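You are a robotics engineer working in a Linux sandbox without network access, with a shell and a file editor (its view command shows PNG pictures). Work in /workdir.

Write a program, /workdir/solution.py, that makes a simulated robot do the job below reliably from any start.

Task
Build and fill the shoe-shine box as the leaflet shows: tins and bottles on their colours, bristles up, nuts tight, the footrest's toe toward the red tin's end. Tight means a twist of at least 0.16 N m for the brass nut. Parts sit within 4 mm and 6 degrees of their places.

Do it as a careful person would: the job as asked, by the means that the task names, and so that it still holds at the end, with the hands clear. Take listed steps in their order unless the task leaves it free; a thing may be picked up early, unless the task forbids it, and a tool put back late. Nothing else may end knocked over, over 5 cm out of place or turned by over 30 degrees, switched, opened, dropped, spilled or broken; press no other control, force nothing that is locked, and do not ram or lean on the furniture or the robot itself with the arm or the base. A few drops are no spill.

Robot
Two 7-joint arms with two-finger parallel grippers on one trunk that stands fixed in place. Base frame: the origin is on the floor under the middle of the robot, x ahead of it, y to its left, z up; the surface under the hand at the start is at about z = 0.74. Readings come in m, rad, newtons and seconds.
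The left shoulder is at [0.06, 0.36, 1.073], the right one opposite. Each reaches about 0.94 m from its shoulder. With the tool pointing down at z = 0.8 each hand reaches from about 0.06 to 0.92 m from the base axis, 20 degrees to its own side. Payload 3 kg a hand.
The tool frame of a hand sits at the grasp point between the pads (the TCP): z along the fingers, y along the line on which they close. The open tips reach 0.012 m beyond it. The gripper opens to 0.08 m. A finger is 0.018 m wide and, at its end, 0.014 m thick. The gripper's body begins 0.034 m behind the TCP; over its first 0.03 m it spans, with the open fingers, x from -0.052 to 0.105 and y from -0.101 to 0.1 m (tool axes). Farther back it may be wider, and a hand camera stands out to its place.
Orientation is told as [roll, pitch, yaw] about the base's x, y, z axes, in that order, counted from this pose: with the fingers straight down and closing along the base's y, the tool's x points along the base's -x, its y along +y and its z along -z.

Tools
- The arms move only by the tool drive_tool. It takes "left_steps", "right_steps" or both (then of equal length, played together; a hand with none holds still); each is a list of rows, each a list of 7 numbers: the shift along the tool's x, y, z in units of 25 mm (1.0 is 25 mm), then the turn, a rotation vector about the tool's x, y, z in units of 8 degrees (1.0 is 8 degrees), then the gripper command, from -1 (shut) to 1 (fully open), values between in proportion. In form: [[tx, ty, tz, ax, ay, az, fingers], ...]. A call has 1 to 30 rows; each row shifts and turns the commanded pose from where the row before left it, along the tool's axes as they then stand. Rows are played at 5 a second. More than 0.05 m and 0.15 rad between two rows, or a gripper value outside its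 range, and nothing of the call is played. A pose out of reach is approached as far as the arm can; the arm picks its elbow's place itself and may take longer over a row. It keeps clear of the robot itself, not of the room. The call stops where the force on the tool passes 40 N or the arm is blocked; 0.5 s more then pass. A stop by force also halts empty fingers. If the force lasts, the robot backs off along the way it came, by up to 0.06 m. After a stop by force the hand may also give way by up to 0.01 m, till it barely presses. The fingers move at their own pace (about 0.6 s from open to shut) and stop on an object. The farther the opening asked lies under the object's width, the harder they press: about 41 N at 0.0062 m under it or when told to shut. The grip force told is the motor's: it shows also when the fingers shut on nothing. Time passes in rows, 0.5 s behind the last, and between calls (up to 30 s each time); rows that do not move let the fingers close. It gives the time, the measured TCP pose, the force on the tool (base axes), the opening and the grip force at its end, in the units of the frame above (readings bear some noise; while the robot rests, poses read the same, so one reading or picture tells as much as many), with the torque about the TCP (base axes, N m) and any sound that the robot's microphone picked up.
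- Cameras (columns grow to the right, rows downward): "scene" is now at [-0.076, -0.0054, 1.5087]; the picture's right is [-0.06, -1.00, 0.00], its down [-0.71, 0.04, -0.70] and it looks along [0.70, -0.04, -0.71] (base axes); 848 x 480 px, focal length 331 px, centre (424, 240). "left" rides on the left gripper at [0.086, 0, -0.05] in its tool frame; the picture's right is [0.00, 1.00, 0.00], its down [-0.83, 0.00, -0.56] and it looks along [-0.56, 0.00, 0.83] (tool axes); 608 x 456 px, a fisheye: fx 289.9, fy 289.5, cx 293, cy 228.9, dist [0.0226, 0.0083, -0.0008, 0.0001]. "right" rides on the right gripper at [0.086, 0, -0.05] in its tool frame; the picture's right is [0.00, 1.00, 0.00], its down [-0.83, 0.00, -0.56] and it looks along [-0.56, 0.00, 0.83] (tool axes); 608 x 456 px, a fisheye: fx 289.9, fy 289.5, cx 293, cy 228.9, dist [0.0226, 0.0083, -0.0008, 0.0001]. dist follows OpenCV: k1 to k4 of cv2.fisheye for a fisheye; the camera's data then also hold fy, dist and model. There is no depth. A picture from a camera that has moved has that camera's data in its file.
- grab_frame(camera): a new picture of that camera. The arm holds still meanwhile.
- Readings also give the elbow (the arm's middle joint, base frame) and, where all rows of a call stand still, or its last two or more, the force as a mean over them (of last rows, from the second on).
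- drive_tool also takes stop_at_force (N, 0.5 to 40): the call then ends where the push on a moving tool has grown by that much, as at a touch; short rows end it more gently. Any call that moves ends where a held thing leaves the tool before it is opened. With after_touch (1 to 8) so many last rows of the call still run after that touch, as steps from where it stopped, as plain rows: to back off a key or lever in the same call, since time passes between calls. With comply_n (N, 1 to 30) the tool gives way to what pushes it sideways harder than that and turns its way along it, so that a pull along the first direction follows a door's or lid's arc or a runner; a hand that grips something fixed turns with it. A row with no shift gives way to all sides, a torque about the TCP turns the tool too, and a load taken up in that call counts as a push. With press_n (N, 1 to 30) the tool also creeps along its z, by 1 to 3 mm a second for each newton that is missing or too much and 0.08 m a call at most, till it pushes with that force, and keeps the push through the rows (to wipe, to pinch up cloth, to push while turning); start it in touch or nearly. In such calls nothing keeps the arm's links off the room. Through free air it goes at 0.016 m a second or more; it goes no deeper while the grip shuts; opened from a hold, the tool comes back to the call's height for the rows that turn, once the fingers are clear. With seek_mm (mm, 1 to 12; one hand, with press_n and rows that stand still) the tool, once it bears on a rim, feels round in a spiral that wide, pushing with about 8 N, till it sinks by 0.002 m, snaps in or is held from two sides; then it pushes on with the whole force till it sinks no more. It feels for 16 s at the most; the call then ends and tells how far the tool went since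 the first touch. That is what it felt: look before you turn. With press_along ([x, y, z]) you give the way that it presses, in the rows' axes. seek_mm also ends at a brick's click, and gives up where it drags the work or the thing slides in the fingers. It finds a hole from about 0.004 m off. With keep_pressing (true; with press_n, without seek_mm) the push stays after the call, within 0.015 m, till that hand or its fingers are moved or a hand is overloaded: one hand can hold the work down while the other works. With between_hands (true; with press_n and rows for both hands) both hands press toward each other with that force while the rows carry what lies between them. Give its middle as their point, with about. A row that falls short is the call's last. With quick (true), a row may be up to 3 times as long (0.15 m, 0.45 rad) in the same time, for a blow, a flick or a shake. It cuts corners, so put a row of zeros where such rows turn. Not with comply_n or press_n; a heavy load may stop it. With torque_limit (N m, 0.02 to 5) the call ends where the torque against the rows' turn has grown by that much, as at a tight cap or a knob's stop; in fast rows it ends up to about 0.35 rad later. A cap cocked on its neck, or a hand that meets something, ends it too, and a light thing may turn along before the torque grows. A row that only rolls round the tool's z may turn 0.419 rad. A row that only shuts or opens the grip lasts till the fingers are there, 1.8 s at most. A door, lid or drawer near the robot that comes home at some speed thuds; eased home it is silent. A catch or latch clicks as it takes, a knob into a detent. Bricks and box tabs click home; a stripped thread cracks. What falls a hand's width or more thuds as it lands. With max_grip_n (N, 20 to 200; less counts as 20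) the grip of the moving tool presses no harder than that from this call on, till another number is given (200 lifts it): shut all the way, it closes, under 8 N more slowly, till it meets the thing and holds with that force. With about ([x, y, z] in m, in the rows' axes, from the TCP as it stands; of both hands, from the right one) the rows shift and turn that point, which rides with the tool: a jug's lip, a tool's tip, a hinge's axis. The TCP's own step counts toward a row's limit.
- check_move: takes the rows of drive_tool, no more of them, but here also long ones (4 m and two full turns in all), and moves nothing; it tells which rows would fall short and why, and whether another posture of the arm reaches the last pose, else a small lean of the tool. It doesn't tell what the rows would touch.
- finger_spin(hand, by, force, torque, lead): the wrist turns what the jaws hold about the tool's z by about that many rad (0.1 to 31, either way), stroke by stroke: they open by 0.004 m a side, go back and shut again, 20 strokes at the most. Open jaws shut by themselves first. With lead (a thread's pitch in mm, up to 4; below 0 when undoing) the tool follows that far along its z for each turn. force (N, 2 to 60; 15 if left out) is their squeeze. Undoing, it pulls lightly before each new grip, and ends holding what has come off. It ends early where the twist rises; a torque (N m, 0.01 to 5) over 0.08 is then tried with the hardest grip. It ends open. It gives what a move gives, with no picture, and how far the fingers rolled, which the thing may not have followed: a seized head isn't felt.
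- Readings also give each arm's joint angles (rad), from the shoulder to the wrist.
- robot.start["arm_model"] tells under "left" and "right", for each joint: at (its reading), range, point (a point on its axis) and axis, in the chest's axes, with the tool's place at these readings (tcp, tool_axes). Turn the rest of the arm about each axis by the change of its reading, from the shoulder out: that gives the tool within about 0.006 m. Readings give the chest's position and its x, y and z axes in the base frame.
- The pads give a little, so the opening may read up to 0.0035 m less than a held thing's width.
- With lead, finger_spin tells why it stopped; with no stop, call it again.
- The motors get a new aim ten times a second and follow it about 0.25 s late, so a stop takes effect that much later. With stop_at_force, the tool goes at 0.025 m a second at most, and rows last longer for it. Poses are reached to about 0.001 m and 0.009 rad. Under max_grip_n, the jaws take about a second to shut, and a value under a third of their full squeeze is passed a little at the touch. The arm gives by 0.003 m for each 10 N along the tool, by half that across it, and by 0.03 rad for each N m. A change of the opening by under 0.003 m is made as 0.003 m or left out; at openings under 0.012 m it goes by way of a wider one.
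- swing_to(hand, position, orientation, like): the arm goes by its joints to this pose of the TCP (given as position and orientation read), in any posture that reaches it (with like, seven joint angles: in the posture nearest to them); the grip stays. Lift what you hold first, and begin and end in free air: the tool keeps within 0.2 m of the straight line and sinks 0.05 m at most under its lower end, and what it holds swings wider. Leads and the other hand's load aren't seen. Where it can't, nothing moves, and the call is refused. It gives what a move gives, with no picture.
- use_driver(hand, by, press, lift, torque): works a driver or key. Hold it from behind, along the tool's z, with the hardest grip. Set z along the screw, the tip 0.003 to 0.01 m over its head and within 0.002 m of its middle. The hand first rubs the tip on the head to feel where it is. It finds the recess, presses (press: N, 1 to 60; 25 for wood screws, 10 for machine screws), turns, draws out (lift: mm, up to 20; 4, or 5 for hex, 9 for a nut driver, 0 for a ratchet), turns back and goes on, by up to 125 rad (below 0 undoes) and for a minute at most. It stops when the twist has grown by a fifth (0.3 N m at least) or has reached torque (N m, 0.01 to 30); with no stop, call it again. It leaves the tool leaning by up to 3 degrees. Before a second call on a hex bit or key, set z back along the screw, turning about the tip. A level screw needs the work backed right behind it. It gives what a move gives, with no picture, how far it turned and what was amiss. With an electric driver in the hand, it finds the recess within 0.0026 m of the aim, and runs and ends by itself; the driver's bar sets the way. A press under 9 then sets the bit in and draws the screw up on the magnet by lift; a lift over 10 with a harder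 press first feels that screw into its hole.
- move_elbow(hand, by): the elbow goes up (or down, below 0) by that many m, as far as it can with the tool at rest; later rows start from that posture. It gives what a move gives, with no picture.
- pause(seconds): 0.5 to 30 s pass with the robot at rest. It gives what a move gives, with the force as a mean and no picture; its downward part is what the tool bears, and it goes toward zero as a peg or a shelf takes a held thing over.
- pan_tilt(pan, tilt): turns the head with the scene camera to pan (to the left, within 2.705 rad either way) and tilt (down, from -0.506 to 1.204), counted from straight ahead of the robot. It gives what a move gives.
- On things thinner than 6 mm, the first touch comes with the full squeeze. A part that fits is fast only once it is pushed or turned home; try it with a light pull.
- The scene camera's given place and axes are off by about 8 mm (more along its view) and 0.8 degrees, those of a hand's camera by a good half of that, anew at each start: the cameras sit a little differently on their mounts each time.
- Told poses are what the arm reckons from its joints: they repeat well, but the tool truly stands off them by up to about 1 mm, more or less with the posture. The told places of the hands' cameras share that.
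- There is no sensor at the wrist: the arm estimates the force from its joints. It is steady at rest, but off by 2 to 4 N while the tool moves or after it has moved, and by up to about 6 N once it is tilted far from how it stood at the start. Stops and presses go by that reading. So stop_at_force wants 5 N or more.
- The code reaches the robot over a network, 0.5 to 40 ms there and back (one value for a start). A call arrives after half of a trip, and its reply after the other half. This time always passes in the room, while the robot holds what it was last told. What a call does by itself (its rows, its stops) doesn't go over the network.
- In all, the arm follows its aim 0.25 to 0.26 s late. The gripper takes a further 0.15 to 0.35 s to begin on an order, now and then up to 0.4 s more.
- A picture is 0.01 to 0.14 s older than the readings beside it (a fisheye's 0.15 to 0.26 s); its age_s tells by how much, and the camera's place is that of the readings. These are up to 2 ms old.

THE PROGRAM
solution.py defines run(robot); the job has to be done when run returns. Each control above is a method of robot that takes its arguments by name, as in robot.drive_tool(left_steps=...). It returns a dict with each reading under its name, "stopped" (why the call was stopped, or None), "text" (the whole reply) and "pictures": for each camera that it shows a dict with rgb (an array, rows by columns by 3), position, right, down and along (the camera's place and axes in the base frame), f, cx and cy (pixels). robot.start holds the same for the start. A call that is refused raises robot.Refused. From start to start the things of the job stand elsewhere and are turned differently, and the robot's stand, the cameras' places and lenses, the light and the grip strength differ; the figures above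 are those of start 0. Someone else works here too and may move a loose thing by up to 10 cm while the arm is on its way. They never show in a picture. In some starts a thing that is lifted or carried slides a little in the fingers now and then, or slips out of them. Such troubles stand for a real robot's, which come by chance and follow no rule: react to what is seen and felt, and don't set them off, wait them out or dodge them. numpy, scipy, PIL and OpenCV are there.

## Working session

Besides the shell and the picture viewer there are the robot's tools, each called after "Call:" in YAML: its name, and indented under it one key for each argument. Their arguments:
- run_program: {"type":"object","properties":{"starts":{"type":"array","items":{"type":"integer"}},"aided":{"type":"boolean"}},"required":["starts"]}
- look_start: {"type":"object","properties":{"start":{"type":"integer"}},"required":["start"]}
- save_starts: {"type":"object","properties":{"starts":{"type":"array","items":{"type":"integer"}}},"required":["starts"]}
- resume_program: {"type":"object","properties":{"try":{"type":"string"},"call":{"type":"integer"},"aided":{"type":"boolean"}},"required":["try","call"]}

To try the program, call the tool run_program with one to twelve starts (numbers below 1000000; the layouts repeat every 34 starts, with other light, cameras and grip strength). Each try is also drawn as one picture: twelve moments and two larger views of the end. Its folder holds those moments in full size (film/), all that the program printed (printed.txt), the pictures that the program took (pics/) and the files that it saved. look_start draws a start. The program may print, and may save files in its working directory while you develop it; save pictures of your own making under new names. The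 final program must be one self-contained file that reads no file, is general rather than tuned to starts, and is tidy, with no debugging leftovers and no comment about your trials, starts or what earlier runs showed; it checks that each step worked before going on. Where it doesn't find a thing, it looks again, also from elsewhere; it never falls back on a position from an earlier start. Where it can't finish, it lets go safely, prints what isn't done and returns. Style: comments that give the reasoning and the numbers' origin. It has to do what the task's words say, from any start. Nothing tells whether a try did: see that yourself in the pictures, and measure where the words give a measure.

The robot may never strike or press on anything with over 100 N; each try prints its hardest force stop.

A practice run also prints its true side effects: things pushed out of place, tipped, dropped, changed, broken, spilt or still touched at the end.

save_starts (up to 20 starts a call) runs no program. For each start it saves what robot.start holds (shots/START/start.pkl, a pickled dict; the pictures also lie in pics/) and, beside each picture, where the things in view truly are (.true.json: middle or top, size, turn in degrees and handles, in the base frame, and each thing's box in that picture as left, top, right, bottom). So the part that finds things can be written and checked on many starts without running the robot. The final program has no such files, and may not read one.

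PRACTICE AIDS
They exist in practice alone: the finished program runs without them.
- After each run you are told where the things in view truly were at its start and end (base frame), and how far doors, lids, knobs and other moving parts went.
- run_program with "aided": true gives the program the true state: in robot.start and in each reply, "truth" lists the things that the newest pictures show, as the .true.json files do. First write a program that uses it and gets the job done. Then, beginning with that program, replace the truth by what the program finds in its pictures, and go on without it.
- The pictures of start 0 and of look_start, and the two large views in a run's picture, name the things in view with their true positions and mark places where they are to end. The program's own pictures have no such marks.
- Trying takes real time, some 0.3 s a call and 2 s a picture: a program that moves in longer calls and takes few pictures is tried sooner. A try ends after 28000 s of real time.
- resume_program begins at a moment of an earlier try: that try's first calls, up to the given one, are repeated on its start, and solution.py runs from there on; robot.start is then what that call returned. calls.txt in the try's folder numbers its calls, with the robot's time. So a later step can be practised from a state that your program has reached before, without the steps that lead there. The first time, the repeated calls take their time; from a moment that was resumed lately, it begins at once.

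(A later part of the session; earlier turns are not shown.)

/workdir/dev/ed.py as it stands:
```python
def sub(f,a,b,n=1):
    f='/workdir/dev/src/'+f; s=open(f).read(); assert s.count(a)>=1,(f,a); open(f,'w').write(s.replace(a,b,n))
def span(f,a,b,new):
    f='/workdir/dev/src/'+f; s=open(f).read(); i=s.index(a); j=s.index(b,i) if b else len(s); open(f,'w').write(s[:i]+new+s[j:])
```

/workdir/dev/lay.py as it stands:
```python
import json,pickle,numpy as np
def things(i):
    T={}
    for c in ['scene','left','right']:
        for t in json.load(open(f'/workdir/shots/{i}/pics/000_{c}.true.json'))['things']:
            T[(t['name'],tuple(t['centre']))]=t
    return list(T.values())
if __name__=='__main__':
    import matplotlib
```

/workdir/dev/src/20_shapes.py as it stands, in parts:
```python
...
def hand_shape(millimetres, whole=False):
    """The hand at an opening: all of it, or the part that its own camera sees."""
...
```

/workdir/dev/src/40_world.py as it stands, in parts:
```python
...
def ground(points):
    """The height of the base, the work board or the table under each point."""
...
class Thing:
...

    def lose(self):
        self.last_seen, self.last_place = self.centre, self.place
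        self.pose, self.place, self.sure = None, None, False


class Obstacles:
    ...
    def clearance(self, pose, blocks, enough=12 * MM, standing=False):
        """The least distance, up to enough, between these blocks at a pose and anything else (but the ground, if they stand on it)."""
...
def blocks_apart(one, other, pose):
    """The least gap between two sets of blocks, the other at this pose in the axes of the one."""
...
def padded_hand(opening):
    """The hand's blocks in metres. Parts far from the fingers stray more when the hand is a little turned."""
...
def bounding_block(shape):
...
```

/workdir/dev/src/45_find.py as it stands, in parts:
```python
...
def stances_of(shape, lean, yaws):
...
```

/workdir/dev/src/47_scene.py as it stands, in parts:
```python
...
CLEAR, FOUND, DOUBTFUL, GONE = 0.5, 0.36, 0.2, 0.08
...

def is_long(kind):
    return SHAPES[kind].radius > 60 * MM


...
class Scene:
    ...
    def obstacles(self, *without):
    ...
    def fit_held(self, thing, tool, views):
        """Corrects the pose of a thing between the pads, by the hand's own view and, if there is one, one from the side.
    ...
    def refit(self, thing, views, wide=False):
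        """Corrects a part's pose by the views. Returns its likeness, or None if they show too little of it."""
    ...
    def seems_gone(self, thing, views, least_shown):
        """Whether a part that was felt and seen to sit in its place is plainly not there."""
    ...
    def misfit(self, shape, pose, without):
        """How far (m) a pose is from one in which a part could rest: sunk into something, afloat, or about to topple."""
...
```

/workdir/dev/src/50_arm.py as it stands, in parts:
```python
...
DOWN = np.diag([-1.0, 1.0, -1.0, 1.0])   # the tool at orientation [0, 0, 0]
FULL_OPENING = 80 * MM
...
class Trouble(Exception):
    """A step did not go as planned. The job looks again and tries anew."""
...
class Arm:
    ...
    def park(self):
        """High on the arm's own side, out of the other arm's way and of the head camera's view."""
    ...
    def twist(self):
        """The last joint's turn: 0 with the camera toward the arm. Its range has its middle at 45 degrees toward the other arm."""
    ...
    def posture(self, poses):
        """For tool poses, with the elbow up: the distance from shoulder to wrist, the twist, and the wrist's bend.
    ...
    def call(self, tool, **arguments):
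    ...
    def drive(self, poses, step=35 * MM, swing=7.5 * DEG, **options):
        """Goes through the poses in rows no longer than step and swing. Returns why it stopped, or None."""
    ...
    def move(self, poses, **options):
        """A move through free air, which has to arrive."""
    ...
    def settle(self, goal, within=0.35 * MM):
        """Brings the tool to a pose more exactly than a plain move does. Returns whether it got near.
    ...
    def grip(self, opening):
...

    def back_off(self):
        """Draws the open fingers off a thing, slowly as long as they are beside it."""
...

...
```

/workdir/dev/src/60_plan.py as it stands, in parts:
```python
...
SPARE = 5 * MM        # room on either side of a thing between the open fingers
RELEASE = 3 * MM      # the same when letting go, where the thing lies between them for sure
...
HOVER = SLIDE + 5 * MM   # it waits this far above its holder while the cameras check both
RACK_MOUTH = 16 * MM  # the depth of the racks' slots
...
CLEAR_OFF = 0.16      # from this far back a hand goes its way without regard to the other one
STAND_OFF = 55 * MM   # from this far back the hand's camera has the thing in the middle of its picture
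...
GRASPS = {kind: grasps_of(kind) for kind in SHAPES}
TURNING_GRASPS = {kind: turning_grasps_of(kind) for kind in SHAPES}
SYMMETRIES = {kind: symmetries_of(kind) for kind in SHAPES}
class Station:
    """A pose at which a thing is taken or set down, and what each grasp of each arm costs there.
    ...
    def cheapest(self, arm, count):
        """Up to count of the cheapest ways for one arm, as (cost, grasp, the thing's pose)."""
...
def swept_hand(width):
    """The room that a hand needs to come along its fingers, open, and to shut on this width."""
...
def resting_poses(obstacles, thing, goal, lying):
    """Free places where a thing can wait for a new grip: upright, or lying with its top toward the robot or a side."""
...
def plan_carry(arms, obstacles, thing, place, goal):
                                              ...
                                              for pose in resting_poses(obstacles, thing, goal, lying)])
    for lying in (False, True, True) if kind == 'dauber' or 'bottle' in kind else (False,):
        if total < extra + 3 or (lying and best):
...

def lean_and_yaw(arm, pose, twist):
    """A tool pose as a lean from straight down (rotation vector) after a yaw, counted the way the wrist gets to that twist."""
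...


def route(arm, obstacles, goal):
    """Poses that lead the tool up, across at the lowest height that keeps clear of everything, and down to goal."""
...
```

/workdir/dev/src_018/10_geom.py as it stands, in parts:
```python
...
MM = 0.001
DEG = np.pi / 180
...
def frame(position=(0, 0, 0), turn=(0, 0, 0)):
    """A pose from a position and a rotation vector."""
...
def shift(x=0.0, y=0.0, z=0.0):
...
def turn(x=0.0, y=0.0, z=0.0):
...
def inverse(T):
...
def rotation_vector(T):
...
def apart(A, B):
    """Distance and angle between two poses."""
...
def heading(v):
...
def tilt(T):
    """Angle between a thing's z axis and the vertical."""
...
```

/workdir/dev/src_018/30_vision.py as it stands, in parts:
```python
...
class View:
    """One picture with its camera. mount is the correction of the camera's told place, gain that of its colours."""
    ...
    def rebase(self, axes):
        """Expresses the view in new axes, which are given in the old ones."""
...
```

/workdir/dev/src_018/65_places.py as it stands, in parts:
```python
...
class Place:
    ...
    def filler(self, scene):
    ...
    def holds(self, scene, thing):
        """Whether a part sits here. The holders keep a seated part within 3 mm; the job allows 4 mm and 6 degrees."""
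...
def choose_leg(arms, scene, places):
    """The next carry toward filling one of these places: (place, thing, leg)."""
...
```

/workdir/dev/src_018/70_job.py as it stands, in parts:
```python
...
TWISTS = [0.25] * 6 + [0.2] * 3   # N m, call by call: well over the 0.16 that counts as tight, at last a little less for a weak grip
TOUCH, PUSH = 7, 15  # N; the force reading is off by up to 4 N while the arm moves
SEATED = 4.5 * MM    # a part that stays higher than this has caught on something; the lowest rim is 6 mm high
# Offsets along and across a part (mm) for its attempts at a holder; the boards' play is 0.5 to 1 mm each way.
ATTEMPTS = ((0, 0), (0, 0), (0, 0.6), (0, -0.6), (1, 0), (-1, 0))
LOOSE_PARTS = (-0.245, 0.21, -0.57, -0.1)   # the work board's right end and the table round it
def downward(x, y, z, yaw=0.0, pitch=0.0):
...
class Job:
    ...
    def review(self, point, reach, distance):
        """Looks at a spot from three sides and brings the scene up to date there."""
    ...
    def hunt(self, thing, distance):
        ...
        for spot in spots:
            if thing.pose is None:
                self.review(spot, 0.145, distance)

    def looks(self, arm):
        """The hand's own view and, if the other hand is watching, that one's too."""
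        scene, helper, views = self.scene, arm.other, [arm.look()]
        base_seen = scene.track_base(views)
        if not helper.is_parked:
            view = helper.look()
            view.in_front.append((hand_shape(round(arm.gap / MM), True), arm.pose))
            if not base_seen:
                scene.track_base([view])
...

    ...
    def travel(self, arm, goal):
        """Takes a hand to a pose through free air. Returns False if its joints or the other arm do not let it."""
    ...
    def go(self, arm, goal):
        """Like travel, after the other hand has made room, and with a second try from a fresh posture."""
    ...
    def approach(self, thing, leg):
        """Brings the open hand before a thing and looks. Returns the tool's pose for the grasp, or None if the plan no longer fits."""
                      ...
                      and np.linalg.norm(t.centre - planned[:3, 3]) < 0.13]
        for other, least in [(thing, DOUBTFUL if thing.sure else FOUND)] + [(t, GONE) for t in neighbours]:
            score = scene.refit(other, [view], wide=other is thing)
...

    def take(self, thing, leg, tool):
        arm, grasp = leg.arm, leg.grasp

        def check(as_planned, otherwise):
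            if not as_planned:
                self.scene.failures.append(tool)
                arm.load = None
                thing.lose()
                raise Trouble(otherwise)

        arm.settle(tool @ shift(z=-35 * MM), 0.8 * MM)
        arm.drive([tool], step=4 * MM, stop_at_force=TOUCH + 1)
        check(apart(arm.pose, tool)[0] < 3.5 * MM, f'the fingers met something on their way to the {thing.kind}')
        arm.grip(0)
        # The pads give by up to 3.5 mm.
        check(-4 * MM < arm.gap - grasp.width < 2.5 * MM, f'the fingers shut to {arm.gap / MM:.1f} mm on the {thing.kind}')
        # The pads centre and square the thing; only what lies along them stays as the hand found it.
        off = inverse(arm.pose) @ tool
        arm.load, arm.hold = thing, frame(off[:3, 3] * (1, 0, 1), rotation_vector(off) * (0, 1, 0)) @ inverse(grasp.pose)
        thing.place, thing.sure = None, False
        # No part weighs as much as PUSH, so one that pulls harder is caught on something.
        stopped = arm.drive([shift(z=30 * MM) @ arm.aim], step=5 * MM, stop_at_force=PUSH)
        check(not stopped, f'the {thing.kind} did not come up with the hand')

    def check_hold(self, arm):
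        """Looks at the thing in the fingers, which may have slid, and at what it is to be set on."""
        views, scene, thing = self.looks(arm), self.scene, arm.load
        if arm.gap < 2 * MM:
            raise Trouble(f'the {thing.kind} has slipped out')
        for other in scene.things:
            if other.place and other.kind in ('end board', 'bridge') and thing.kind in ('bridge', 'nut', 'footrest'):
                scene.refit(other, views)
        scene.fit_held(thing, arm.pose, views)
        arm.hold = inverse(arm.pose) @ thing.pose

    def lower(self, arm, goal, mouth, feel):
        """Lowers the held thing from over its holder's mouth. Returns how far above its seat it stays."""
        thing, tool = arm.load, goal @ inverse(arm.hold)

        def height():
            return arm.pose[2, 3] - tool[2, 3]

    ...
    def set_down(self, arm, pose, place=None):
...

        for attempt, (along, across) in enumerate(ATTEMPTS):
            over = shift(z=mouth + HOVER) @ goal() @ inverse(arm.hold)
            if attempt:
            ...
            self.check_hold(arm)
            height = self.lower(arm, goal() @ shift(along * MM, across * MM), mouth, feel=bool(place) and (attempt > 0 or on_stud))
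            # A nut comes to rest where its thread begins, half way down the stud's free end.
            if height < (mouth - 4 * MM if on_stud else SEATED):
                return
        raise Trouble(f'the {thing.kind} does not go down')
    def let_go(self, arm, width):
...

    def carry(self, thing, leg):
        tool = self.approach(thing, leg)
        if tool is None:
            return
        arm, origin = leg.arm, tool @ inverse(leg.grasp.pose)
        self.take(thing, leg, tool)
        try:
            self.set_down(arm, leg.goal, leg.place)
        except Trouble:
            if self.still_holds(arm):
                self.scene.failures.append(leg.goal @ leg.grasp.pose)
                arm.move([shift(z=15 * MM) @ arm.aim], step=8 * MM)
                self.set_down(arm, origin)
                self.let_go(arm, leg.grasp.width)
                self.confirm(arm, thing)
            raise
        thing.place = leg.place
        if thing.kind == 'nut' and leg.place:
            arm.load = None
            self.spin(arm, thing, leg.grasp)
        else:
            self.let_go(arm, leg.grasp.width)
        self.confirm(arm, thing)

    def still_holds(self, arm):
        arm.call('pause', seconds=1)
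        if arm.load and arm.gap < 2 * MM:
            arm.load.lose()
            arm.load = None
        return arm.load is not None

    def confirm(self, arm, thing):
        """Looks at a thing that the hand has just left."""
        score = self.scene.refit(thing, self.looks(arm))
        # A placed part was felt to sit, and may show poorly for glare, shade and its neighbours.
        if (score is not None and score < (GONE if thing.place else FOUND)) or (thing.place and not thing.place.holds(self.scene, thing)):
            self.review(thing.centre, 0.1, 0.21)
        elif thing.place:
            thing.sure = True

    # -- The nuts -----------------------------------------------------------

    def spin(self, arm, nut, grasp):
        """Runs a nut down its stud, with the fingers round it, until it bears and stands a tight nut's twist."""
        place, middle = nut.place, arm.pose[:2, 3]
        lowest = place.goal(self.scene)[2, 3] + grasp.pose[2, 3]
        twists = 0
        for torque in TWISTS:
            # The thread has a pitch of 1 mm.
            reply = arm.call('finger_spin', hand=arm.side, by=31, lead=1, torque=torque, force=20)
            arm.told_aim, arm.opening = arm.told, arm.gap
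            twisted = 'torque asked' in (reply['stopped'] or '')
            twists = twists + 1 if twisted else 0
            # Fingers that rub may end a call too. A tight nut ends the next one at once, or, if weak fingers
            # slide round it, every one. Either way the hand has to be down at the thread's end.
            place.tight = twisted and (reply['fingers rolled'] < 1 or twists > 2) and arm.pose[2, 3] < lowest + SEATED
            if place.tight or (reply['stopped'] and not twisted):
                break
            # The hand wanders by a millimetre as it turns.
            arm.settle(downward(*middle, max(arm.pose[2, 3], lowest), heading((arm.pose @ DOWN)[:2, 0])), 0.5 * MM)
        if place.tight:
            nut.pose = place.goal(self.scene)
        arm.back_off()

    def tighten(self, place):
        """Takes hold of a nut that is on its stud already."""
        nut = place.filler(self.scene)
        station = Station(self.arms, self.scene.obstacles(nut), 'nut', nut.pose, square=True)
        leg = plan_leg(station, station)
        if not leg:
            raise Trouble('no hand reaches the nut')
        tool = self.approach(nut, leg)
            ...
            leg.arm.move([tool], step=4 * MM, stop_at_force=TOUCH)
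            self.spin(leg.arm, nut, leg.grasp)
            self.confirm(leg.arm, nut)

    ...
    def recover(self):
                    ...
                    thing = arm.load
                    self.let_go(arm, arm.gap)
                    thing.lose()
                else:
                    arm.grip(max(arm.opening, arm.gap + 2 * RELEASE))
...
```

```bash
cd /workdir/dev; cat > /tmp/e1.py <<'EOF'
import sys; sys.path.insert(0,'/workdir/dev')
from ed import *
J='70_job.py'
sub(J,"""# Offsets along and across a part (mm) for its attempts at a holder; the boards' play is 0.5 to 1 mm each way.
""","""THREAD = 6 * MM      # a nut that is set on its stud rests this far above the bridge
PITCH = 1 * MM
# Offsets along and across a part (mm) for its attempts at a holder; the boards' play is 0.5 to 1 mm each way.
""")
sub(J,"""            if thing.pose is None:
                self.review(spot, 0.145, distance)
""","""            if thing.pose is None:
                self.review(spot, 0.145, distance)
        if thing.pose is None and thing.last_place and not thing.last_place.filler(self.scene):
            # It was felt to sit and lies nowhere else, so it is only hard to see where it is.
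            thing.place, thing.pose = thing.last_place, thing.last_place.goal(self.scene)
            thing.sure = thing.trusted = True
""")
sub(J,"[(thing, DOUBTFUL if thing.sure else FOUND)]","[(thing, DOUBTFUL if thing.sure else CLEAR)]")
span(J,"    def take(self, thing, leg, tool):","    def check_hold(",'''    def take(self, thing, leg, tool):
        """Shuts the fingers on a thing."""
        arm, grasp = leg.arm, leg.grasp
        arm.settle(tool @ shift(z=-35 * MM), 0.8 * MM)
        arm.drive([tool], step=4 * MM, stop_at_force=TOUCH + 1)
        if apart(arm.pose, tool)[0] > 3.5 * MM:
            raise Trouble(f'the fingers met something on their way to the {thing.kind}')
        arm.grip(0)
        # The pads give by up to 3.5 mm.
        if not -4 * MM < arm.gap - grasp.width < 2.5 * MM:
            raise Trouble(f'the fingers shut to {arm.gap / MM:.1f} mm on the {thing.kind}')
        # The pads centre and square the thing; only what lies along them stays as the hand found it.
        off = inverse(arm.pose) @ tool
        arm.load, arm.hold = thing, frame(off[:3, 3] * (1, 0, 1), rotation_vector(off) * (0, 1, 0)) @ inverse(grasp.pose)
        thing.place, thing.sure = None, False

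    def pick_up(self, thing, leg, tool):
        arm = leg.arm
        try:
            self.take(thing, leg, tool)
            # No part weighs as much as PUSH, so one that pulls harder is caught on something.
            if arm.drive([shift(z=(150 if leg.grasp.pivots else 30) * MM) @ arm.aim], step=5 * MM, stop_at_force=PUSH):
                raise Trouble(f'the {thing.kind} did not come up with the hand')
        except Trouble:
            self.scene.failures.append(tool)
            thing.lose(dropped=arm.load is not None)
            arm.load = None
            raise

    def hand_over(self, thing, leg):
        """Passes a thing in the air to the other hand, which gets the side that the first one could not reach."""
        giver, taker, scene = leg.arm, leg.then.arm, self.scene
        grasp = inverse(leg.goal) @ leg.then.start @ leg.then.grasp.pose
        taker.opening = min(leg.then.grasp.width + 2 * SPARE, FULL_OPENING)
        if not (self.go(giver, leg.goal @ leg.grasp.pose) and self.travel(taker, thing.pose @ grasp @ shift(z=-CLEAR_OFF))):
            scene.failures.append(leg.start @ leg.grasp.pose)
            raise Trouble('the hands do not meet')
        try:
            for back in (CLEAR_OFF, STAND_OFF):
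                taker.move([thing.pose @ grasp @ shift(z=-back)], step=15 * MM)
                views = [giver.look(taker), taker.look(giver)]
                self.fit_hold(giver, views)
            # The two arms disagree by up to 2 mm, so the last word is with the hand that takes.
            scene.refit(thing, views[1:])
            tool = thing.pose @ grasp
            if blocks_apart(padded_hand(giver.gap), swept_hand(leg.then.grasp.width), inverse(giver.pose) @ tool) < 0:
                raise Trouble(f'the {thing.kind} has slid so that the other hand has no room')
            self.take(thing, leg.then, tool)
            giver.load = None
        finally:
            empty, width = (taker, leg.then.grasp.width) if giver.load else (giver, leg.grasp.width)
            empty.grip(max(width + 2 * SPARE, empty.opening))
            empty.back_off(CLEAR_OFF)
            self.park(empty)

    def fit_hold(self, arm, views):
        """Notes how the thing lies in the fingers, where it may have slid."""
        if arm.gap < 2 * MM:
            raise Trouble(f'the {arm.load.kind} has slipped out')
        self.scene.fit_held(arm.load, arm.pose, views)
        arm.hold = inverse(arm.pose) @ arm.load.pose

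''')
span(J,"    def check_hold(","    def lower(",'''    def check_hold(self, arm):
        """Looks at the thing in the fingers and at what it is to be set on."""
        views = self.looks(arm)
        for other in self.scene.things:
            if other.place and other.kind in ('end board', 'bridge') and arm.load.kind in ('bridge', 'nut', 'footrest'):
                self.scene.refit(other, views)
        self.fit_hold(arm, views)

''')
sub(J,"""            view = helper.look()
            view.in_front.append((hand_shape(round(arm.gap / MM), True), arm.pose))
""","""            view = helper.look(arm)
""")
sub(J,"""        for attempt, (along, across) in enumerate(ATTEMPTS):
""","""        for attempt, (along, across) in enumerate(ATTEMPTS if is_long(thing.kind) else ATTEMPTS[:3]):
""")
sub(J,"""            height = self.lower(arm, goal() @ shift(along * MM, across * MM), mouth, feel=bool(place) and (attempt > 0 or on_stud))
            # A nut comes to rest where its thread begins, half way down the stud's free end.
            if height < (mouth - 4 * MM if on_stud else SEATED):
""","""            # Feeling round for the holder drags the loose base along, so it is not done often.
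            feel = on_stud or (place is not None and attempt in (1, 2))
            if self.lower(arm, goal() @ shift(along * MM, across * MM), mouth, feel) < SEATED + THREAD * on_stud - 0.5 * MM * on_stud:
""".replace(" - 0.5 * MM * on_stud",""))
span(J,"    def carry(self, thing, leg):","    def confirm(",'''    def carry(self, thing, leg):
        tool = self.approach(thing, leg)
        if tool is None:
            return
        origin = tool @ inverse(leg.grasp.pose)
        self.pick_up(thing, leg, tool)
        try:
            if leg.then:
                self.hand_over(thing, leg)
                leg, origin = leg.then, None
            self.set_down(leg.arm, leg.goal, leg.place)
        except Trouble:
            if self.still_holds(leg.arm):
                self.scene.failures.append(leg.goal @ leg.grasp.pose)
                self.put_back(thing, leg, origin)
            raise
        thing.place = leg.place
        if thing.kind == 'nut' and leg.place:
            leg.arm.load = None
            self.spin(leg.arm, thing, leg.grasp, THREAD)
        else:
            self.let_go(leg.arm, leg.grasp.width)
        self.confirm(leg.arm, thing)

    def put_back(self, thing, leg, origin):
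        """Sets a thing down where it came from or, if it has changed hands since, on a free spot."""
        arm = leg.arm
        arm.move([shift(z=15 * MM) @ arm.aim], step=8 * MM)
        if origin is None:
            origin = refuge(self.arms, self.scene.obstacles(thing), thing, leg)
        self.set_down(arm, origin)
        self.let_go(arm, leg.grasp.width)
        self.confirm(arm, thing)

    def still_holds(self, arm):
        arm.call('pause', seconds=1)
        if arm.load and arm.gap < 2 * MM:
            arm.load.lose(dropped=True)
            arm.load = None
        return arm.load is not None

''')
span(J,"    def confirm(","    def tighten(",'''    def confirm(self, arm, thing):
        """Looks at a thing that the hand has just left, and at those that were placed before it."""
        scene, views = self.scene, self.looks(arm)
        score = scene.refit(thing, views)
        # A placed part was felt to sit, and may show poorly for glare, shade and its neighbours.
        if (score is not None and score < (GONE if thing.place else FOUND)) or (thing.place and not thing.place.holds(scene, thing)):
            self.review(thing.centre, 0.1, 0.21)
        elif thing.place:
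            thing.sure = True
        for other in scene.things:
            # Bottles and the dauber stand tall in low rings, and a passing part can knock them out.
            if other.place and other is not thing and is_tall(other.kind) and scene.seems_gone(other, views, 0.8):
                return self.review(other.centre, 0.1, 0.21)

    # -- The nuts -----------------------------------------------------------

    def spin(self, arm, nut, grasp, height):
        """Runs a nut down its stud from this height over the bridge, until it bears and stands a tight nut's twist."""
        place, goal = nut.place, nut.place.goal(self.scene)
        # The hand, the nut and the stud were each seen to a millimetre or so; the one in the middle is the best guess.
        middle = np.median([arm.pose[:2, 3], nut.pose[:2, 3], goal[:2, 3]], 0)
        arm.grip(grasp.width + 2 * SPARE + 4 * MM)
        twists = 0
        for torque in TWISTS:
            # The hand wanders by a millimetre as it turns, and lags behind the nut.
            level = goal[2, 3] + grasp.pose[2, 3] + height
            arm.settle(downward(*middle, level, heading((arm.pose @ DOWN)[:2, 0])), 0.5 * MM)
            reply = arm.call('finger_spin', hand=arm.side, by=31, lead=PITCH / MM, torque=torque, force=20)
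            arm.told_aim, arm.opening = arm.told, arm.gap
            height = max(height - PITCH * abs(reply['fingers rolled']) / (2 * np.pi), 0)
            twisted = 'torque asked' in (reply['stopped'] or '')
            twists = twists + 1 if twisted else 0
            # Fingers that rub may end a call too. A tight nut ends the next one at once, or, if weak fingers
            # slide round it, every one. One that jams with half its thread still to go is cocked.
            stuck = twisted and (abs(reply['fingers rolled']) < 1 or twists > 2)
            if stuck or (reply['stopped'] and not twisted):
                break
        place.tight = stuck and height < THREAD / 2
        nut.pose = goal if place.tight else shift(z=height) @ goal
        arm.back_off()

''')
sub(J,"""            self.spin(leg.arm, nut, leg.grasp)
""","""            self.spin(leg.arm, nut, leg.grasp, np.clip(nut.pose[2, 3] - place.goal(self.scene)[2, 3], 0, THREAD))
""")
sub(J,"""                    self.let_go(arm, arm.gap)
                    thing.lose()
""","""                    self.let_go(arm, arm.gap)
                    thing.lose(dropped=True)
""")
sub('40_world.py',"""    def lose(self):
        self.last_seen, self.last_place = self.centre, self.place
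""","""    def lose(self, dropped=False):
        self.last_seen, self.last_place, self.dropped = self.centre, self.place, self.dropped or dropped
""")
sub('47_scene.py',"""def is_long(kind):""","""def is_tall(kind):
    return kind.split()[-1] in ('bottle', 'dauber')


def is_long(kind):""")
sub('60_plan.py',"""if kind == 'dauber' or 'bottle' in kind else (False,):""","""if is_tall(kind) else (False,):""")
sub('60_plan.py',"""def lean_and_yaw(""",'''def refuge(arms, obstacles, thing, leg):
    """A free pose at which a thing can be set down as the leg's hand holds it."""
    for pose in resting_poses(obstacles, thing, leg.goal, False):
        for _, _, turned in Station(arms, obstacles, thing.kind, pose, grasps=[leg.grasp]).cheapest(leg.arm, 1):
            return turned
    raise Trouble(f'there is no free spot for the {thing.kind}')


def lean_and_yaw(''')
span('50_arm.py',"    def back_off(",None,'''    def back_off(self, by=60 * MM):
        """Draws the open fingers off a thing, slowly as long as they are beside it."""
        start = self.aim
        self.move([start @ shift(z=-25 * MM)], step=8 * MM)
        self.move([start @ shift(z=-by)])

    def look(self, *near):
        """A picture from the hand's camera. near names the other arm if its hand may be in the picture."""
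        # The picture is up to 0.26 s older than the readings, so the arm has to have stood for that long.
        self.call('pause', seconds=0.5)
        picture = self.robot.grab_frame(camera=self.side)['pictures'][self.side]
        view = View(picture, self.mount, [(hand_shape(round(self.gap / MM)), self.told)], self.gain)
        view.rebase(self.box)
        view.in_front += [(hand_shape(round(arm.gap / MM), True), arm.pose) for arm in near]
        return view
''')
EOF
python3 /tmp/e1.py && grep -n "SEATED + THREAD" -B6 -A4 src/70_job.py; cat lib.py | head -60; grep -h "finger_spin" /workdir/runs/018*/log.txt | head -8 | cut -c1-400; ls /workdir/runs | tail -12
```

```text
298-                self.watch(arm)
299-            else:
300-                raise Trouble(f'the hand does not get to where the {thing.kind} goes')
301-            self.check_hold(arm)
302-            # Feeling round for the holder drags the loose base along, so it is not done often.
303-            feel = on_stud or (place is not None and attempt in (1, 2))
304:            if self.lower(arm, goal() @ shift(along * MM, across * MM), mouth, feel) < SEATED + THREAD * on_stud:
305-                return
306-        raise Trouble(f'the {thing.kind} does not go down')
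307-
308-    def let_go(self, arm, width):
import glob, os, pickle, sys, time
for _f in sorted(glob.glob('/workdir/dev/src/[0-8]*.py')):
    exec(compile(open(_f).read(), _f, 'exec'))
from vis0 import load, sheet
from explib import rot_of
np.set_printoptions(suppress=True, linewidth=200, precision=3)
def overlay(view, items, zoom=3, crop=None, others=(), gamma=0.7, size=None):
    pts=[Sighting(view,s,T,others,3) for s,T in items]
    allp=np.vstack([p.pixels for p in pts])
    if crop is None:
        if len(allp)==0: return np.zeros((10,10,3),np.uint8)
        lo=allp.min(0)-12; hi=allp.max(0)+12
    else: lo,hi=np.array(crop[:2],float),np.array(crop[2:],float)
    if size:
        c=(lo+hi)/2; zoom=min(size[0]/(hi-lo)[0],size[1]/(hi-lo)[1]); lo=c-np.array(size)/zoom/2; hi=c+np.array(size)/zoom/2
    w,h=np.round((hi-lo)*zoom).astype(int)
    A=np.array([[zoom,0,-lo[0]*zoom],[0,zoom,-lo[1]*zoom]])
    im=cv2.warpAffine(view.rgb,A,(int(w),int(h)),flags=cv2.INTER_CUBIC)
    im=(255*(np.clip(im,0,255)/255)**gamma).astype(np.uint8)
    for p in pts:
        for q,s in zip(p.pixels,p.silhouette):
            cv2.circle(im,tuple(np.round((q-lo)*zoom*16).astype(int).tolist()),20,(0,255,0) if s else (0,255,255),-1,cv2.LINE_AA,4)
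    return im
def d6(d): return frame(d[:3],d[3:6])

def shapefit(build, par, free, obs, blur=(2,1.5,1.1,0.8,0.7,0.7), psd=2.0, verbose=True, maxpts=None):
    """obs: list of dict(view, key, T, others); blocks: obs with the same key share a pose nudge (sd given), same mkey share a mount nudge"""
    global spread, SKIN_STEP, circle
    sp0, ss0, ci0 = spread, SKIN_STEP, circle
    SKIN_STEP=1.0
    rec=[]
    def sp_rec(a,b,step):
        o=sp0(a,b,step); rec.append(len(o)); return o
    def ci_rec(r,x=0.,y=0.):
        o=ci0(r,x,y); rec.append(len(o)); return o
    def sp_play(a,b,step):
        n=next(it); return a+(b-a)*((np.arange(n)+.5)/n)[:,None]
    def ci_play(r,x=0.,y=0.):
        n=next(it); an=np.arange(n)*2*np.pi/n; return np.c_[np.cos(an),np.sin(an)]*r*(1+(np.pi/n)**2/3)+(x,y)
    par=dict(par); p0=dict(par)
    keys={}
    for o in obs:
        for k in ('key','mkey'):
            if o.get(k) is not None: keys.setdefault(o[k],len(keys))
    nf=len(free); N=nf+6*len(keys); acc=np.zeros(N); sd=np.full(N,float(psd))
    for o in obs:
        if o.get('key') is not None: i=nf+6*keys[o['key']]; sd[i:i+6]=o['sd']
        if o.get('mkey') is not None: i=nf+6*keys[o['mkey']]; sd[i:i+6]=o['msd']
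    for near in blur:
        rec.clear(); spread,circle=sp_rec,ci_rec; S=build(**par); D=[]
        for k in free:
            it=iter(rec); spread,circle=sp_play,ci_play
            D.append((build(**{**par,k:par[k]+0.01}).edges[:,:3]-S.edges[:,:3])/0.01)
        spread,circle=sp0,ci0
        look={}
        for i,e in enumerate(S.edges): look[e[:3].tobytes()]=i
        Js=[];O=[];C=[];W=[]
        for o in obs:
            v=o['view']; s=Sighting(v,S,o['T'],o.get('others',()),round(2.5*near+1))
            if len(s.points)==0: continue
 550 1082.8      * finger_spin {'hand': 'right', 'by': 31, 'lead': 1, 'torque': 0.25, 'force': 20} {'stopped': None, 'stops so far': '1, the hardest at 40 N', 'fingers rolled': 18.5, 'strokes': 7} [-1.9, -1.4, -1.0] 0.0415
 553 1147.8      * finger_spin {'hand': 'right', 'by': 31, 'lead': 1, 'torque': 0.25, 'force': 20} {'stopped': None, 'stops so far': '1, the hardest at 40 N', 'fingers rolled': 16.057, 'strokes': 6} [-1.5, -1.1, -0.3] 0.0394
 557 1185.5      * finger_spin {'hand': 'right', 'by': 31, 'lead': 1, 'torque': 0.25, 'force': 20} {'stopped': 'the twist at the wrist rose to the torque asked for', 'stops so far': '1, the hardest at 40 N', 'fingers rolled': 3.211, 'strokes': 4} [-0.5, -0.3, -0.9] 0.0394
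 559 1198.3      * finger_spin {'hand': 'right', 'by': 31, 'lead': 1, 'torque': 0.25, 'force': 20} {'stopped': 'the twist at the wrist rose to the torque asked for', 'stops so far': '1, the hardest at 40 N', 'fingers rolled': 0.035, 'strokes': 2} [-0.8, -0.2, -0.9] 0.0398
 614 1361.8      * finger_spin {'hand': 'left', 'by': 31, 'lead': 1, 'torque': 0.25, 'force': 20} {'stopped': None, 'stops so far': '1, the hardest at 40 N', 'fingers rolled': 18.675, 'strokes': 7} [-0.1, 1.2, -0.1] 0.0417
 617 1426.1      * finger_spin {'hand': 'left', 'by': 31, 'lead': 1, 'torque': 0.25, 'force': 20} {'stopped': None, 'stops so far': '1, the hardest at 40 N', 'fingers rolled': 15.882, 'strokes': 6} [0.3, -0.2, -1.1] 0.0417
 620 1456.2      * finger_spin {'hand': 'left', 'by': 31, 'lead': 1, 'torque': 0.25, 'force': 20} {'stopped': 'the twist at the wrist rose to the torque asked for', 'stops so far': '1, the hardest at 40 N', 'fingers rolled': 2.827, 'strokes': 3} [-0.4, 1.1, -0.9] 0.0415
 627 1476.9      * finger_spin {'hand': 'left', 'by': 31, 'lead': 1, 'torque': 0.25, 'force': 20} {'stopped': 'the twist at the wrist rose to the torque asked for', 'stops so far': '1, the hardest at 40 N', 'fingers rolled': 0.017, 'strokes': 2} [1.1, 0.5, -0.6] 0.0394
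014_start61
015_start61
016_start49
017_start49
018_start36
018_start41
018_start44
018_start50
018_start54
018_start62
018_start64
018_start95
```

```bash
cd /workdir/dev; export OMP_NUM_THREADS=1 OPENBLAS_NUM_THREADS=1; cat > t42.py <<'EOF'
from t21 import *
STANCES={'tin':[(90,0),(180,0)],'nut':[(90,0),(180,0)],'brush':[(90,0),(180,0)],'divider':[(90,0)],'side board':[(90,0)],'end board':[(90,0)],'bridge':[(90,0),(180,0)],'footrest':[(180,0),(52,0)]}
def desc(L,th):
    g=L.grasp.pose
    return f"{L.arm.side[0]} c{L.cost:.1f} g{(g[:3,3]*1000).round().astype(int).tolist()} z{g[:3,2].round(1).tolist()} "+('place' if L.place else f'via{(L.goal[:3,3]*1000).round()} t{tilt(L.goal)/DEG:.0f}')
def simulate(A,sc,place,out):
    for n in range(4):
        t1=time.time(); pl,th,L=choose_leg(A,sc,[place])
        if not L: out.append('NONE!!! %.0fs'%(time.time()-t1)); return False
        out.append('%.0fs '%(time.time()-t1)+desc(L,th))
        for l in (L,L.then):
            if l is None: break
            a,g=l.arm,l.grasp.pose; a.told_aim=a.box@shift(z=.03)@l.start@g; a.load,a.hold,a.opening=th,inverse(g),0
            a.reading={**a.reading,a.side+'_joint angles':[0]*6+[a.sign*a.posture(a.aim)[1]]}
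            try: route(a,sc.obstacles(th),shift(z=0 if l.then else (place.mouth if l.place else RACK_MOUTH)+HOVER)@l.goal@g)
            except Trouble: out.append('NOROUTE')
            a.load=None
            th.pose,th.place=l.goal,l.place
            if l is L.then: out.append('THEN '+desc(l,th))
        if place.filler(sc): return True
if __name__=='__main__':
  for i in map(int,sys.argv[1:]):
    A,sc,B=world(i); rng=np.random.default_rng(i)
    for place in sc.places:
        th=[w for w in sc.things if w.kind==place.kind and not w.place][0]
        twin=[w for w in sc.things if w.kind==place.kind and not w.place and w is not th]
        key='tin' if 'tin' in place.kind else place.kind
        if key in STANCES and place.kind not in('brown tin','black tin') and not twin:
            c=th.centre
            for lean,_ in STANCES[key]:
                for k in range(200):
                    p=c*(1,1,0)+np.r_[rng.normal(size=2)*(.03+k*.0005),0]; p[2]=ground(p)
                    T=frame(p)@stances_of(th.shape,turn(x=lean*DEG),[rng.uniform(0,6.3)])[0]
                    if sc.misfit(th.shape,T,th)<1*MM and sc.obstacles(th).clearance(T,bounding_block(th.shape),standing=True)>2*MM: break
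                th.pose,th.place=T,None; out=[]; simulate(A,sc,place,out)
                print(i,place.kind,lean,(p*1000).round(),' | '.join(out),flush=True)
        th.pose,th.place=place.goal(sc),place
EOF
(timeout 560 python3 t42.py 0 5 > /tmp/o1.txt 2>&1 &) ; timeout 560 python3 t42.py 7 13 > /tmp/o2.txt 2>&1; sleep 5; cat /tmp/o1.txt /tmp/o2.txt | cut -c1-260
```

```text
0 red tin 90 [ -76. -386.  -14.] 7s r c4.3 g[0, 20, 11] z[0.0, -1.0, 0.0] via[-110.   -3.  143.] t48 | THEN l c0.0 g[0, 0, 23] z[0.2, 0.0, -1.0] place
0 red tin 180 [ -45. -394.  -14.] 9s r c6.7 g[0, 0, 3] z[0.3, 0.0, 1.0] via[-98. -13. 239.] t85 | THEN l c0.0 g[0, 0, 23] z[-0.3, 0.0, -0.9] place
0 brush 90 [  45. -379.  -14.] NONE!!! 19s
0 brush 180 [  79. -332.  -14.] 7s r c6.9 g[-30, 0, 2] z[0.3, 0.0, 1.0] via[-107.  -10.  187.] t92 | THEN l c0.0 g[0, 0, 17] z[0.3, 0.0, -0.9] place
0 divider 90 [-271.  323.  -26.] 2s r c4.9 g[30, 10, 16] z[0.0, -1.0, 0.0] via[-105.  -14.  140.] t47 | THEN l c0.0 g[30, 0, 33] z[0.0, 0.0, -1.0] place
0 side board 90 [-81. 347. -14.] 2s l c3.9 g[15, 10, 21] z[0.0, -1.0, 0.0] via[-101.   27.  140.] t66 | THEN r c0.0 g[-45, 0, 38] z[0.0, 0.0, -1.0] place
0 end board 90 [-110.  304.  -14.] 0s l c9.3 g[0, 10, 130] z[0.0, -0.8, -0.6] place
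0 bridge 90 [-256.    3.  -26.] 1s l c3.9 g[30, -12, 7] z[0.0, 1.0, 0.0] via[-95.   4. 187.] t45 | THEN r c0.0 g[20, 0, 18] z[-0.2, 0.0, -1.0] place
0 bridge 180 [-250.  -23.  -26.] NONE!!! 1s
0 nut 90 [-181. -211.  -14.] NONE!!! 30s
0 nut 180 [-116. -247.  -14.] 20s r c8.0 g[0, 0, 1] z[-0.3, 0.0, 1.0] via[-101.   -8.  279.] t85 | THEN l c0.0 g[0, 0, 15] z[0.0, 0.0, -1.0] place
0 footrest 180 [  73. -305.  -14.] 2s r c5.9 g[15, 0, 3] z[0.3, 0.0, 1.0] via[-104.  -10.  285.] t112 | THEN l c0.0 g[-15, 0, 21] z[0.3, 0.0, -0.9] place
0 footrest 52 [ -18. -237.  -14.] 0s r c4.6 g[-33, 0, 38] z[0.0, 0.0, -1.0] place
5 red tin 90 [-120. -475.  -26.] 7s r c3.8 g[0, 20, 11] z[0.0, -1.0, 0.0] via[-105.   -3.  141.] t42 | THEN l c0.0 g[0, 0, 23] z[0.2, 0.0, -1.0] place
5 red tin 180 [ -83. -401.  -14.] 10s r c6.7 g[0, 0, 3] z[-0.5, 0.0, 0.9] via[-102.  -12.  198.] t79 | THEN l c0.0 g[0, 0, 21] z[0.0, 0.0, -1.0] place
5 brush 90 [  70. -366.  -14.] NONE!!! 17s
5 brush 180 [  62. -376.  -14.] 7s r c7.9 g[-30, 0, 2] z[0.0, 0.0, 1.0] via[-107.  -12.  229.] t99 | THEN l c0.0 g[0, 0, 17] z[0.3, 0.0, -0.9] place
5 divider 90 [-289.  271.  -26.] 2s r c5.1 g[30, 10, 16] z[0.0, -1.0, 0.0] via[-112.  -17.  146.] t66 | THEN l c0.0 g[30, 0, 33] z[0.0, 0.0, -1.0] place
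5 side board 90 [-36. 318. -14.] NONE!!! 9s
5 end board 90 [255. 348. -26.] NONE!!! 1s
5 bridge 90 [-267.  -15.  -26.] 1s l c3.8 g[30, -12, 7] z[0.0, 1.0, 0.0] via[-95.   4. 187.] t45 | THEN r c0.0 g[20, 0, 18] z[-0.2, 0.0, -1.0] place
5 bridge 180 [-243.   50.  -26.] NONE!!! 1s
5 nut 90 [-111. -358.  -14.] NONE!!! 38s
7 red tin 90 [ -90. -382.  -14.] 9s r c3.8 g[0, -20, 11] z[0.0, 1.0, 0.0] via[-105.   -3.  141.] t42 | THEN l c0.0 g[0, 0, 23] z[0.2, 0.0, -1.0] place
7 red tin 180 [-109. -376.  -14.] 10s r c6.7 g[0, 0, 3] z[0.3, 0.0, 1.0] via[-98. -13. 239.] t85 | THEN l c0.0 g[0, 0, 23] z[-0.3, 0.0, -0.9] place
7 brush 90 [  66. -417.  -14.] 4s r c8.4 g[-32, -5, 16] z[0.0, 1.0, 0.0] via[-93.  -7. 147.] t46 | THEN l c0.0 g[32, 0, 17] z[-0.6, 0.0, -0.8] via[-130. -220.  -14.] t0 | 0s r c1.0 g[0, 0, 17] z[0.0, 0.0, -1.0] place
7 brush 180 [  67. -395.  -14.] 6s r c8.7 g[-30, 0, 2] z[0.0, 0.0, 1.0] via[-109.  -12.  231.] t97 | THEN l c0.0 g[0, 0, 17] z[0.3, 0.0, -0.9] place
7 divider 90 [-257.  248.  -26.] 2s r c5.3 g[30, 10, 16] z[0.0, -1.0, 0.0] via[-112.  -17.  146.] t66 | THEN l c0.0 g[30, 0, 33] z[0.0, 0.0, -1.0] place
7 side board 90 [-79. 316. -14.] 3s l c4.0 g[15, -10, 21] z[0.0, 1.0, 0.0] via[-116.   16.  136.] t28 | THEN r c0.0 g[-45, 0, 38] z[0.0, 0.0, -1.0] place
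7 end board 90 [240. 360. -26.] NONE!!! 1s
7 bridge 90 [-250.   54.  -26.] 1s l c3.9 g[30, -12, 7] z[0.0, 1.0, 0.0] via[-95.   4. 187.] t45 | THEN r c0.0 g[20, 0, 18] z[-0.2, 0.0, -1.0] place
7 bridge 180 [-257.   -8.  -26.] NONE!!! 1s
7 nut 90 [-156. -289.  -14.] NONE!!! 35s
7 nut 180 [-172. -273.  -14.] 15s r c9.1 g[0, 0, 1] z[-0.3, 0.0, 1.0] via[-101.  -10.  279.] t86 | THEN l c0.0 g[0, 0, 19] z[0.0, 0.0, -1.0] place
7 footrest 180 [-119. -488.  -26.] 2s r c5.9 g[-15, 0, 3] z[0.3, 0.0, 1.0] via[-105.  -11.  282.] t112 | THEN l c0.0 g[10, 0, 21] z[0.3, 0.0, -0.9] place
7 footrest 52 [ -10. -246.  -14.] 0s r c6.5 g[-33, 0, 40] z[0.0, -0.3, -0.9] place
13 red tin 90 [ -35. -483.  -26.] 8s r c3.8 g[0, -20, 11] z[0.0, 1.0, 0.0] via[-110.   -3.  143.] t48 | THEN l c0.0 g[0, 0, 23] z[0.2, 0.0, -1.0] place
13 red tin 180 [ -88. -351.  -14.] 11s r c6.9 g[0, 0, 3] z[0.0, 0.0, 1.0] via[-98. -13. 242.] t97 | THEN l c0.0 g[0, 0, 23] z[-0.3, 0.0, -0.9] place
13 brush 90 [  88. -393.  -14.] 5s r c10.2 g[-32, -5, 16] z[0.0, 1.0, 0.0] via[-97.  -8. 146.] t41 | THEN l c0.0 g[32, 0, 17] z[-0.5, 0.0, -0.9] via[-175. -280.  -14.] t0 | 0s l c0.7 g[0, 0, 17] z[0.0, 0.0, -1.0] place
13 brush 180 [  89. -374.  -14.] 8s r c7.0 g[-30, 0, 2] z[-0.3, 0.0, 1.0] via[-90. -10. 250.] t85 | THEN l c0.0 g[0, 0, 15] z[0.0, 0.0, -1.0] place
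13 divider 90 [-293.  373.  -26.] 2s l c7.9 g[30, 10, 16] z[0.0, -1.0, 0.0] via[-105.   14.  140.] t47 | THEN r c0.0 g[-30, 0, 33] z[0.0, 0.0, -1.0] place
13 side board 90 [-78. 343. -14.] 2s l c3.9 g[15, 10, 21] z[0.0, -1.0, 0.0] via[-101.   27.  140.] t66 | THEN r c0.0 g[-45, 0, 38] z[0.0, 0.0, -1.0] place
13 end board 90 [231. 352. -26.] NONE!!! 1s
13 bridge 90 [-281.   28.  -26.] 1s r c3.8 g[30, -12, 7] z[0.0, 1.0, 0.0] via[-101.   -7.  230.] t67 | THEN l c0.0 g[-40, 0, 13] z[0.2, 0.0, -1.0] place
13 bridge 180 [-280.   67.  -26.] NONE!!! 1s
13 nut 90 [ -85. -369.  -14.] NONE!!! 41s
13 nut 180 [-184. -421.  -14.] 18s r c7.9 g[0, 0, 1] z[-0.3, 0.0, 1.0] via[-101.   -8.  279.] t85 | THEN l c0.0 g[0, 0, 15] z[0.0, 0.0, -1.0] place
13 footrest 180 [  86. -102.    0.] NONE!!! 1s
13 footrest 52 [  61. -346.  -14.] 0s r c5.9 g[-33, 0, 40] z[0.0, -0.6, -0.8] via[   0. -340.    0.] t0 | 0s r c0.0 g[0, 0, 21] z[0.0, 0.0, -1.0] place
```

```bash
cd /workdir/dev; pkill -f t42.py; export OMP_NUM_THREADS=1 OPENBLAS_NUM_THREADS=1; cat > t43.py <<'EOF'
from t42 import *
A,sc,B=world(0)
kind=sys.argv[1]; lean=float(sys.argv[2])
for place in sc.places:
    th=[w for w in sc.things if w.kind==place.kind and not w.place][0]
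    if place.kind==kind: break
    th.pose,th.place=place.goal(sc),place
for yaw in (0,45,90,135,180,270):
    p=np.array([-.08,-.26,-.014]); th.pose=frame(p)@stances_of(th.shape,turn(x=lean*DEG),[yaw*DEG])[0]
    ob=sc.obstacles(th); t=time.time()
    st=Station(A,ob,kind,th.pose,grasps=GRASPS[kind]+TURNING_GRASPS[kind])
    end=Station(A,ob,kind,place.goal(sc),place.mouth+HOVER,RELEASE,square=kind=='nut')
    G=st.cheapest(A[0],20); T=end.cheapest(A[1],60)
    print(yaw,len(GRASPS[kind]),len(TURNING_GRASPS[kind]),len(G),len(T),'%.0fs'%(time.time()-t))
    best=[]
    for (c1,g,_),(c2,k,_) in itertools.product(G,T):
        hands=swept_hand(g.width),swept_hand(k.width)
        r=max(blocks_apart(*hands,inverse(g.pose)@like@k.pose) for like in SYMMETRIES[kind])
        best.append((round(r*1000,1),round(c1+c2,1),(g.pose[:3,3]*1000).round(1).tolist(),g.pose[:3,2].round(2).tolist(),(k.pose[:3,3]*1000).round(1).tolist(),k.pose[:3,2].round(2).tolist()))
    for b in sorted(best)[::-1][:3]: print('   ',b)
    print('   givers',[((g.pose[:3,3]*1000).round(1).tolist(),g.pose[:3,2].round(2).tolist()) for _,g,_ in G][:8])
    if yaw>=90: break
EOF
timeout 280 python3 t43.py nut 90 > /tmp/o1.txt 2>&1 & timeout 280 python3 t43.py brush 90 > /tmp/o2.txt 2>&1; wait; cat /tmp/o1.txt /tmp/o2.txt | cut -c1-420
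```

```text
0 69 60 20 3 0s
    (np.float64(-17.3), np.float64(4.5), [0.0, 4.0, 8.0], [0.26, -0.97, 0.0], [0.0, 0.0, 19.0], [0.0, 0.0, -1.0])
    (np.float64(-17.3), np.float64(4.5), [0.0, 4.0, 8.0], [-0.26, -0.97, 0.0], [0.0, 0.0, 19.0], [0.0, 0.0, -1.0])
    (np.float64(-17.3), np.float64(4.5), [0.0, -4.0, 8.0], [0.26, 0.97, 0.0], [0.0, 0.0, 19.0], [0.0, 0.0, -1.0])
   givers [([0.0, 4.0, 8.0], [0.0, -1.0, 0.0]), ([0.0, -4.0, 8.0], [0.0, 1.0, 0.0]), ([0.0, -4.0, 8.0], [-0.26, 0.97, 0.0]), ([0.0, 4.0, 8.0], [0.26, -0.97, 0.0]), ([0.0, 4.0, 8.0], [-0.26, -0.97, 0.0]), ([0.0, -4.0, 8.0], [0.26, 0.97, 0.0]), ([0.0, 1.5, 8.0], [0.0, -1.0, 0.0]), ([0.0, -1.5, 8.0], [0.0, 1.0, 0.0])]
45 69 60 10 3 1s
    (np.float64(-16.9), np.float64(5.5), [0.0, 4.0, 8.0], [0.5, -0.87, 0.0], [0.0, 0.0, 19.0], [0.0, 0.0, -1.0])
    (np.float64(-16.9), np.float64(5.5), [0.0, 4.0, 8.0], [-0.5, -0.87, 0.0], [0.0, 0.0, 19.0], [0.0, 0.0, -1.0])
    (np.float64(-16.9), np.float64(5.5), [0.0, -4.0, 8.0], [0.5, 0.87, 0.0], [0.0, 0.0, 19.0], [0.0, 0.0, -1.0])
   givers [([0.0, -4.0, 8.0], [0.0, 1.0, 0.0]), ([0.0, 4.0, 8.0], [0.0, -1.0, 0.0]), ([0.0, 4.0, 8.0], [0.26, -0.97, 0.0]), ([0.0, -4.0, 8.0], [-0.26, 0.97, 0.0]), ([0.0, -4.0, 8.0], [0.26, 0.97, 0.0]), ([0.0, 4.0, 8.0], [-0.26, -0.97, 0.0]), ([0.0, -4.0, 8.0], [-0.5, 0.87, 0.0]), ([0.0, 4.0, 8.0], [0.5, -0.87, 0.0])]
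90 69 60 20 3 0s
    (np.float64(-16.9), np.float64(4.9), [0.0, 4.0, 8.0], [0.5, -0.87, 0.0], [0.0, 0.0, 19.0], [0.0, 0.0, -1.0])
    (np.float64(-16.9), np.float64(4.9), [0.0, 4.0, 8.0], [-0.5, -0.87, 0.0], [0.0, 0.0, 19.0], [0.0, 0.0, -1.0])
    (np.float64(-16.9), np.float64(4.9), [0.0, -4.0, 8.0], [0.5, 0.87, 0.0], [0.0, 0.0, 19.0], [0.0, 0.0, -1.0])
   givers [([0.0, -4.0, 8.0], [0.0, 1.0, 0.0]), ([0.0, 4.0, 8.0], [0.0, -1.0, 0.0]), ([0.0, -4.0, 8.0], [-0.26, 0.97, 0.0]), ([0.0, 4.0, 8.0], [0.26, -0.97, 0.0]), ([0.0, 4.0, 8.0], [-0.26, -0.97, 0.0]), ([0.0, -4.0, 8.0], [0.26, 0.97, 0.0]), ([0.0, -1.5, 8.0], [0.0, 1.0, 0.0]), ([0.0, 1.5, 8.0], [0.0, -1.0, 0.0])]
0 142 288 20 21 0s
    (np.float64(-2.0), np.float64(5.6), [32.0, -5.0, 16.2], [0.0, 1.0, 0.0], [0.0, 0.0, 21.0], [-0.5, 0.0, -0.87])
    (np.float64(-2.0), np.float64(5.6), [-32.0, 5.0, 16.2], [0.0, -1.0, 0.0], [0.0, 0.0, 21.0], [-0.5, 0.0, -0.87])
    (np.float64(-2.0), np.float64(5.3), [32.0, -5.0, 16.2], [0.0, 1.0, 0.0], [0.0, 0.0, 19.0], [-0.5, 0.0, -0.87])
   givers [([0.0, -5.0, 16.2], [0.0, 1.0, 0.0]), ([0.0, 5.0, 16.2], [0.0, -1.0, 0.0]), ([20.0, -5.0, 16.2], [0.0, 1.0, 0.0]), ([-20.0, 5.0, 16.2], [0.0, -1.0, 0.0]), ([0.0, 1.0, 16.2], [0.0, -1.0, 0.0]), ([0.0, -1.0, 16.2], [0.0, 1.0, 0.0]), ([0.0, 5.0, 16.2], [-0.26, -0.97, 0.0]), ([0.0, -5.0, 16.2], [0.26, 0.97, 0.0])]
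45 142 288 20 21 1s
    (np.float64(3.3), np.float64(7.5), [32.0, -5.0, 16.2], [-0.26, 0.97, 0.0], [-32.0, 0.0, 21.0], [0.17, 0.0, -0.98])
    (np.float64(3.3), np.float64(7.5), [-32.0, 5.0, 16.2], [0.26, -0.97, 0.0], [-32.0, 0.0, 21.0], [0.17, 0.0, -0.98])
    (np.float64(-2.0), np.float64(5.6), [32.0, -5.0, 16.2], [0.0, 1.0, 0.0], [0.0, 0.0, 21.0], [-0.5, 0.0, -0.87])
   givers [([0.0, -5.0, 16.2], [0.0, 1.0, 0.0]), ([0.0, 5.0, 16.2], [0.0, -1.0, 0.0]), ([-20.0, 5.0, 16.2], [0.0, -1.0, 0.0]), ([20.0, -5.0, 16.2], [0.0, 1.0, 0.0]), ([20.0, -1.0, 16.2], [0.0, 1.0, 0.0]), ([-20.0, 1.0, 16.2], [0.0, -1.0, 0.0]), ([32.0, -5.0, 16.2], [0.0, 1.0, 0.0]), ([-32.0, 5.0, 16.2], [0.0, -1.0, 0.0])]
90 142 288 20 21 1s
    (np.float64(-2.0), np.float64(5.7), [32.0, -5.0, 16.2], [0.0, 1.0, 0.0], [0.0, 0.0, 21.0], [-0.5, 0.0, -0.87])
    (np.float64(-2.0), np.float64(5.7), [-32.0, 5.0, 16.2], [0.0, -1.0, 0.0], [0.0, 0.0, 21.0], [-0.5, 0.0, -0.87])
    (np.float64(-2.0), np.float64(5.4), [32.0, -5.0, 16.2], [0.0, 1.0, 0.0], [0.0, 0.0, 19.0], [-0.5, 0.0, -0.87])
   givers [([0.0, -5.0, 16.2], [0.0, 1.0, 0.0]), ([0.0, 5.0, 16.2], [0.0, -1.0, 0.0]), ([0.0, 1.0, 16.2], [0.0, -1.0, 0.0]), ([0.0, -1.0, 16.2], [0.0, 1.0, 0.0]), ([20.0, -5.0, 16.2], [0.0, 1.0, 0.0]), ([-20.0, 5.0, 16.2], [0.0, -1.0, 0.0]), ([20.0, -5.0, 16.2], [0.26, 0.97, 0.0]), ([-20.0, 5.0, 16.2], [-0.26, -0.97, 0.0])]
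```

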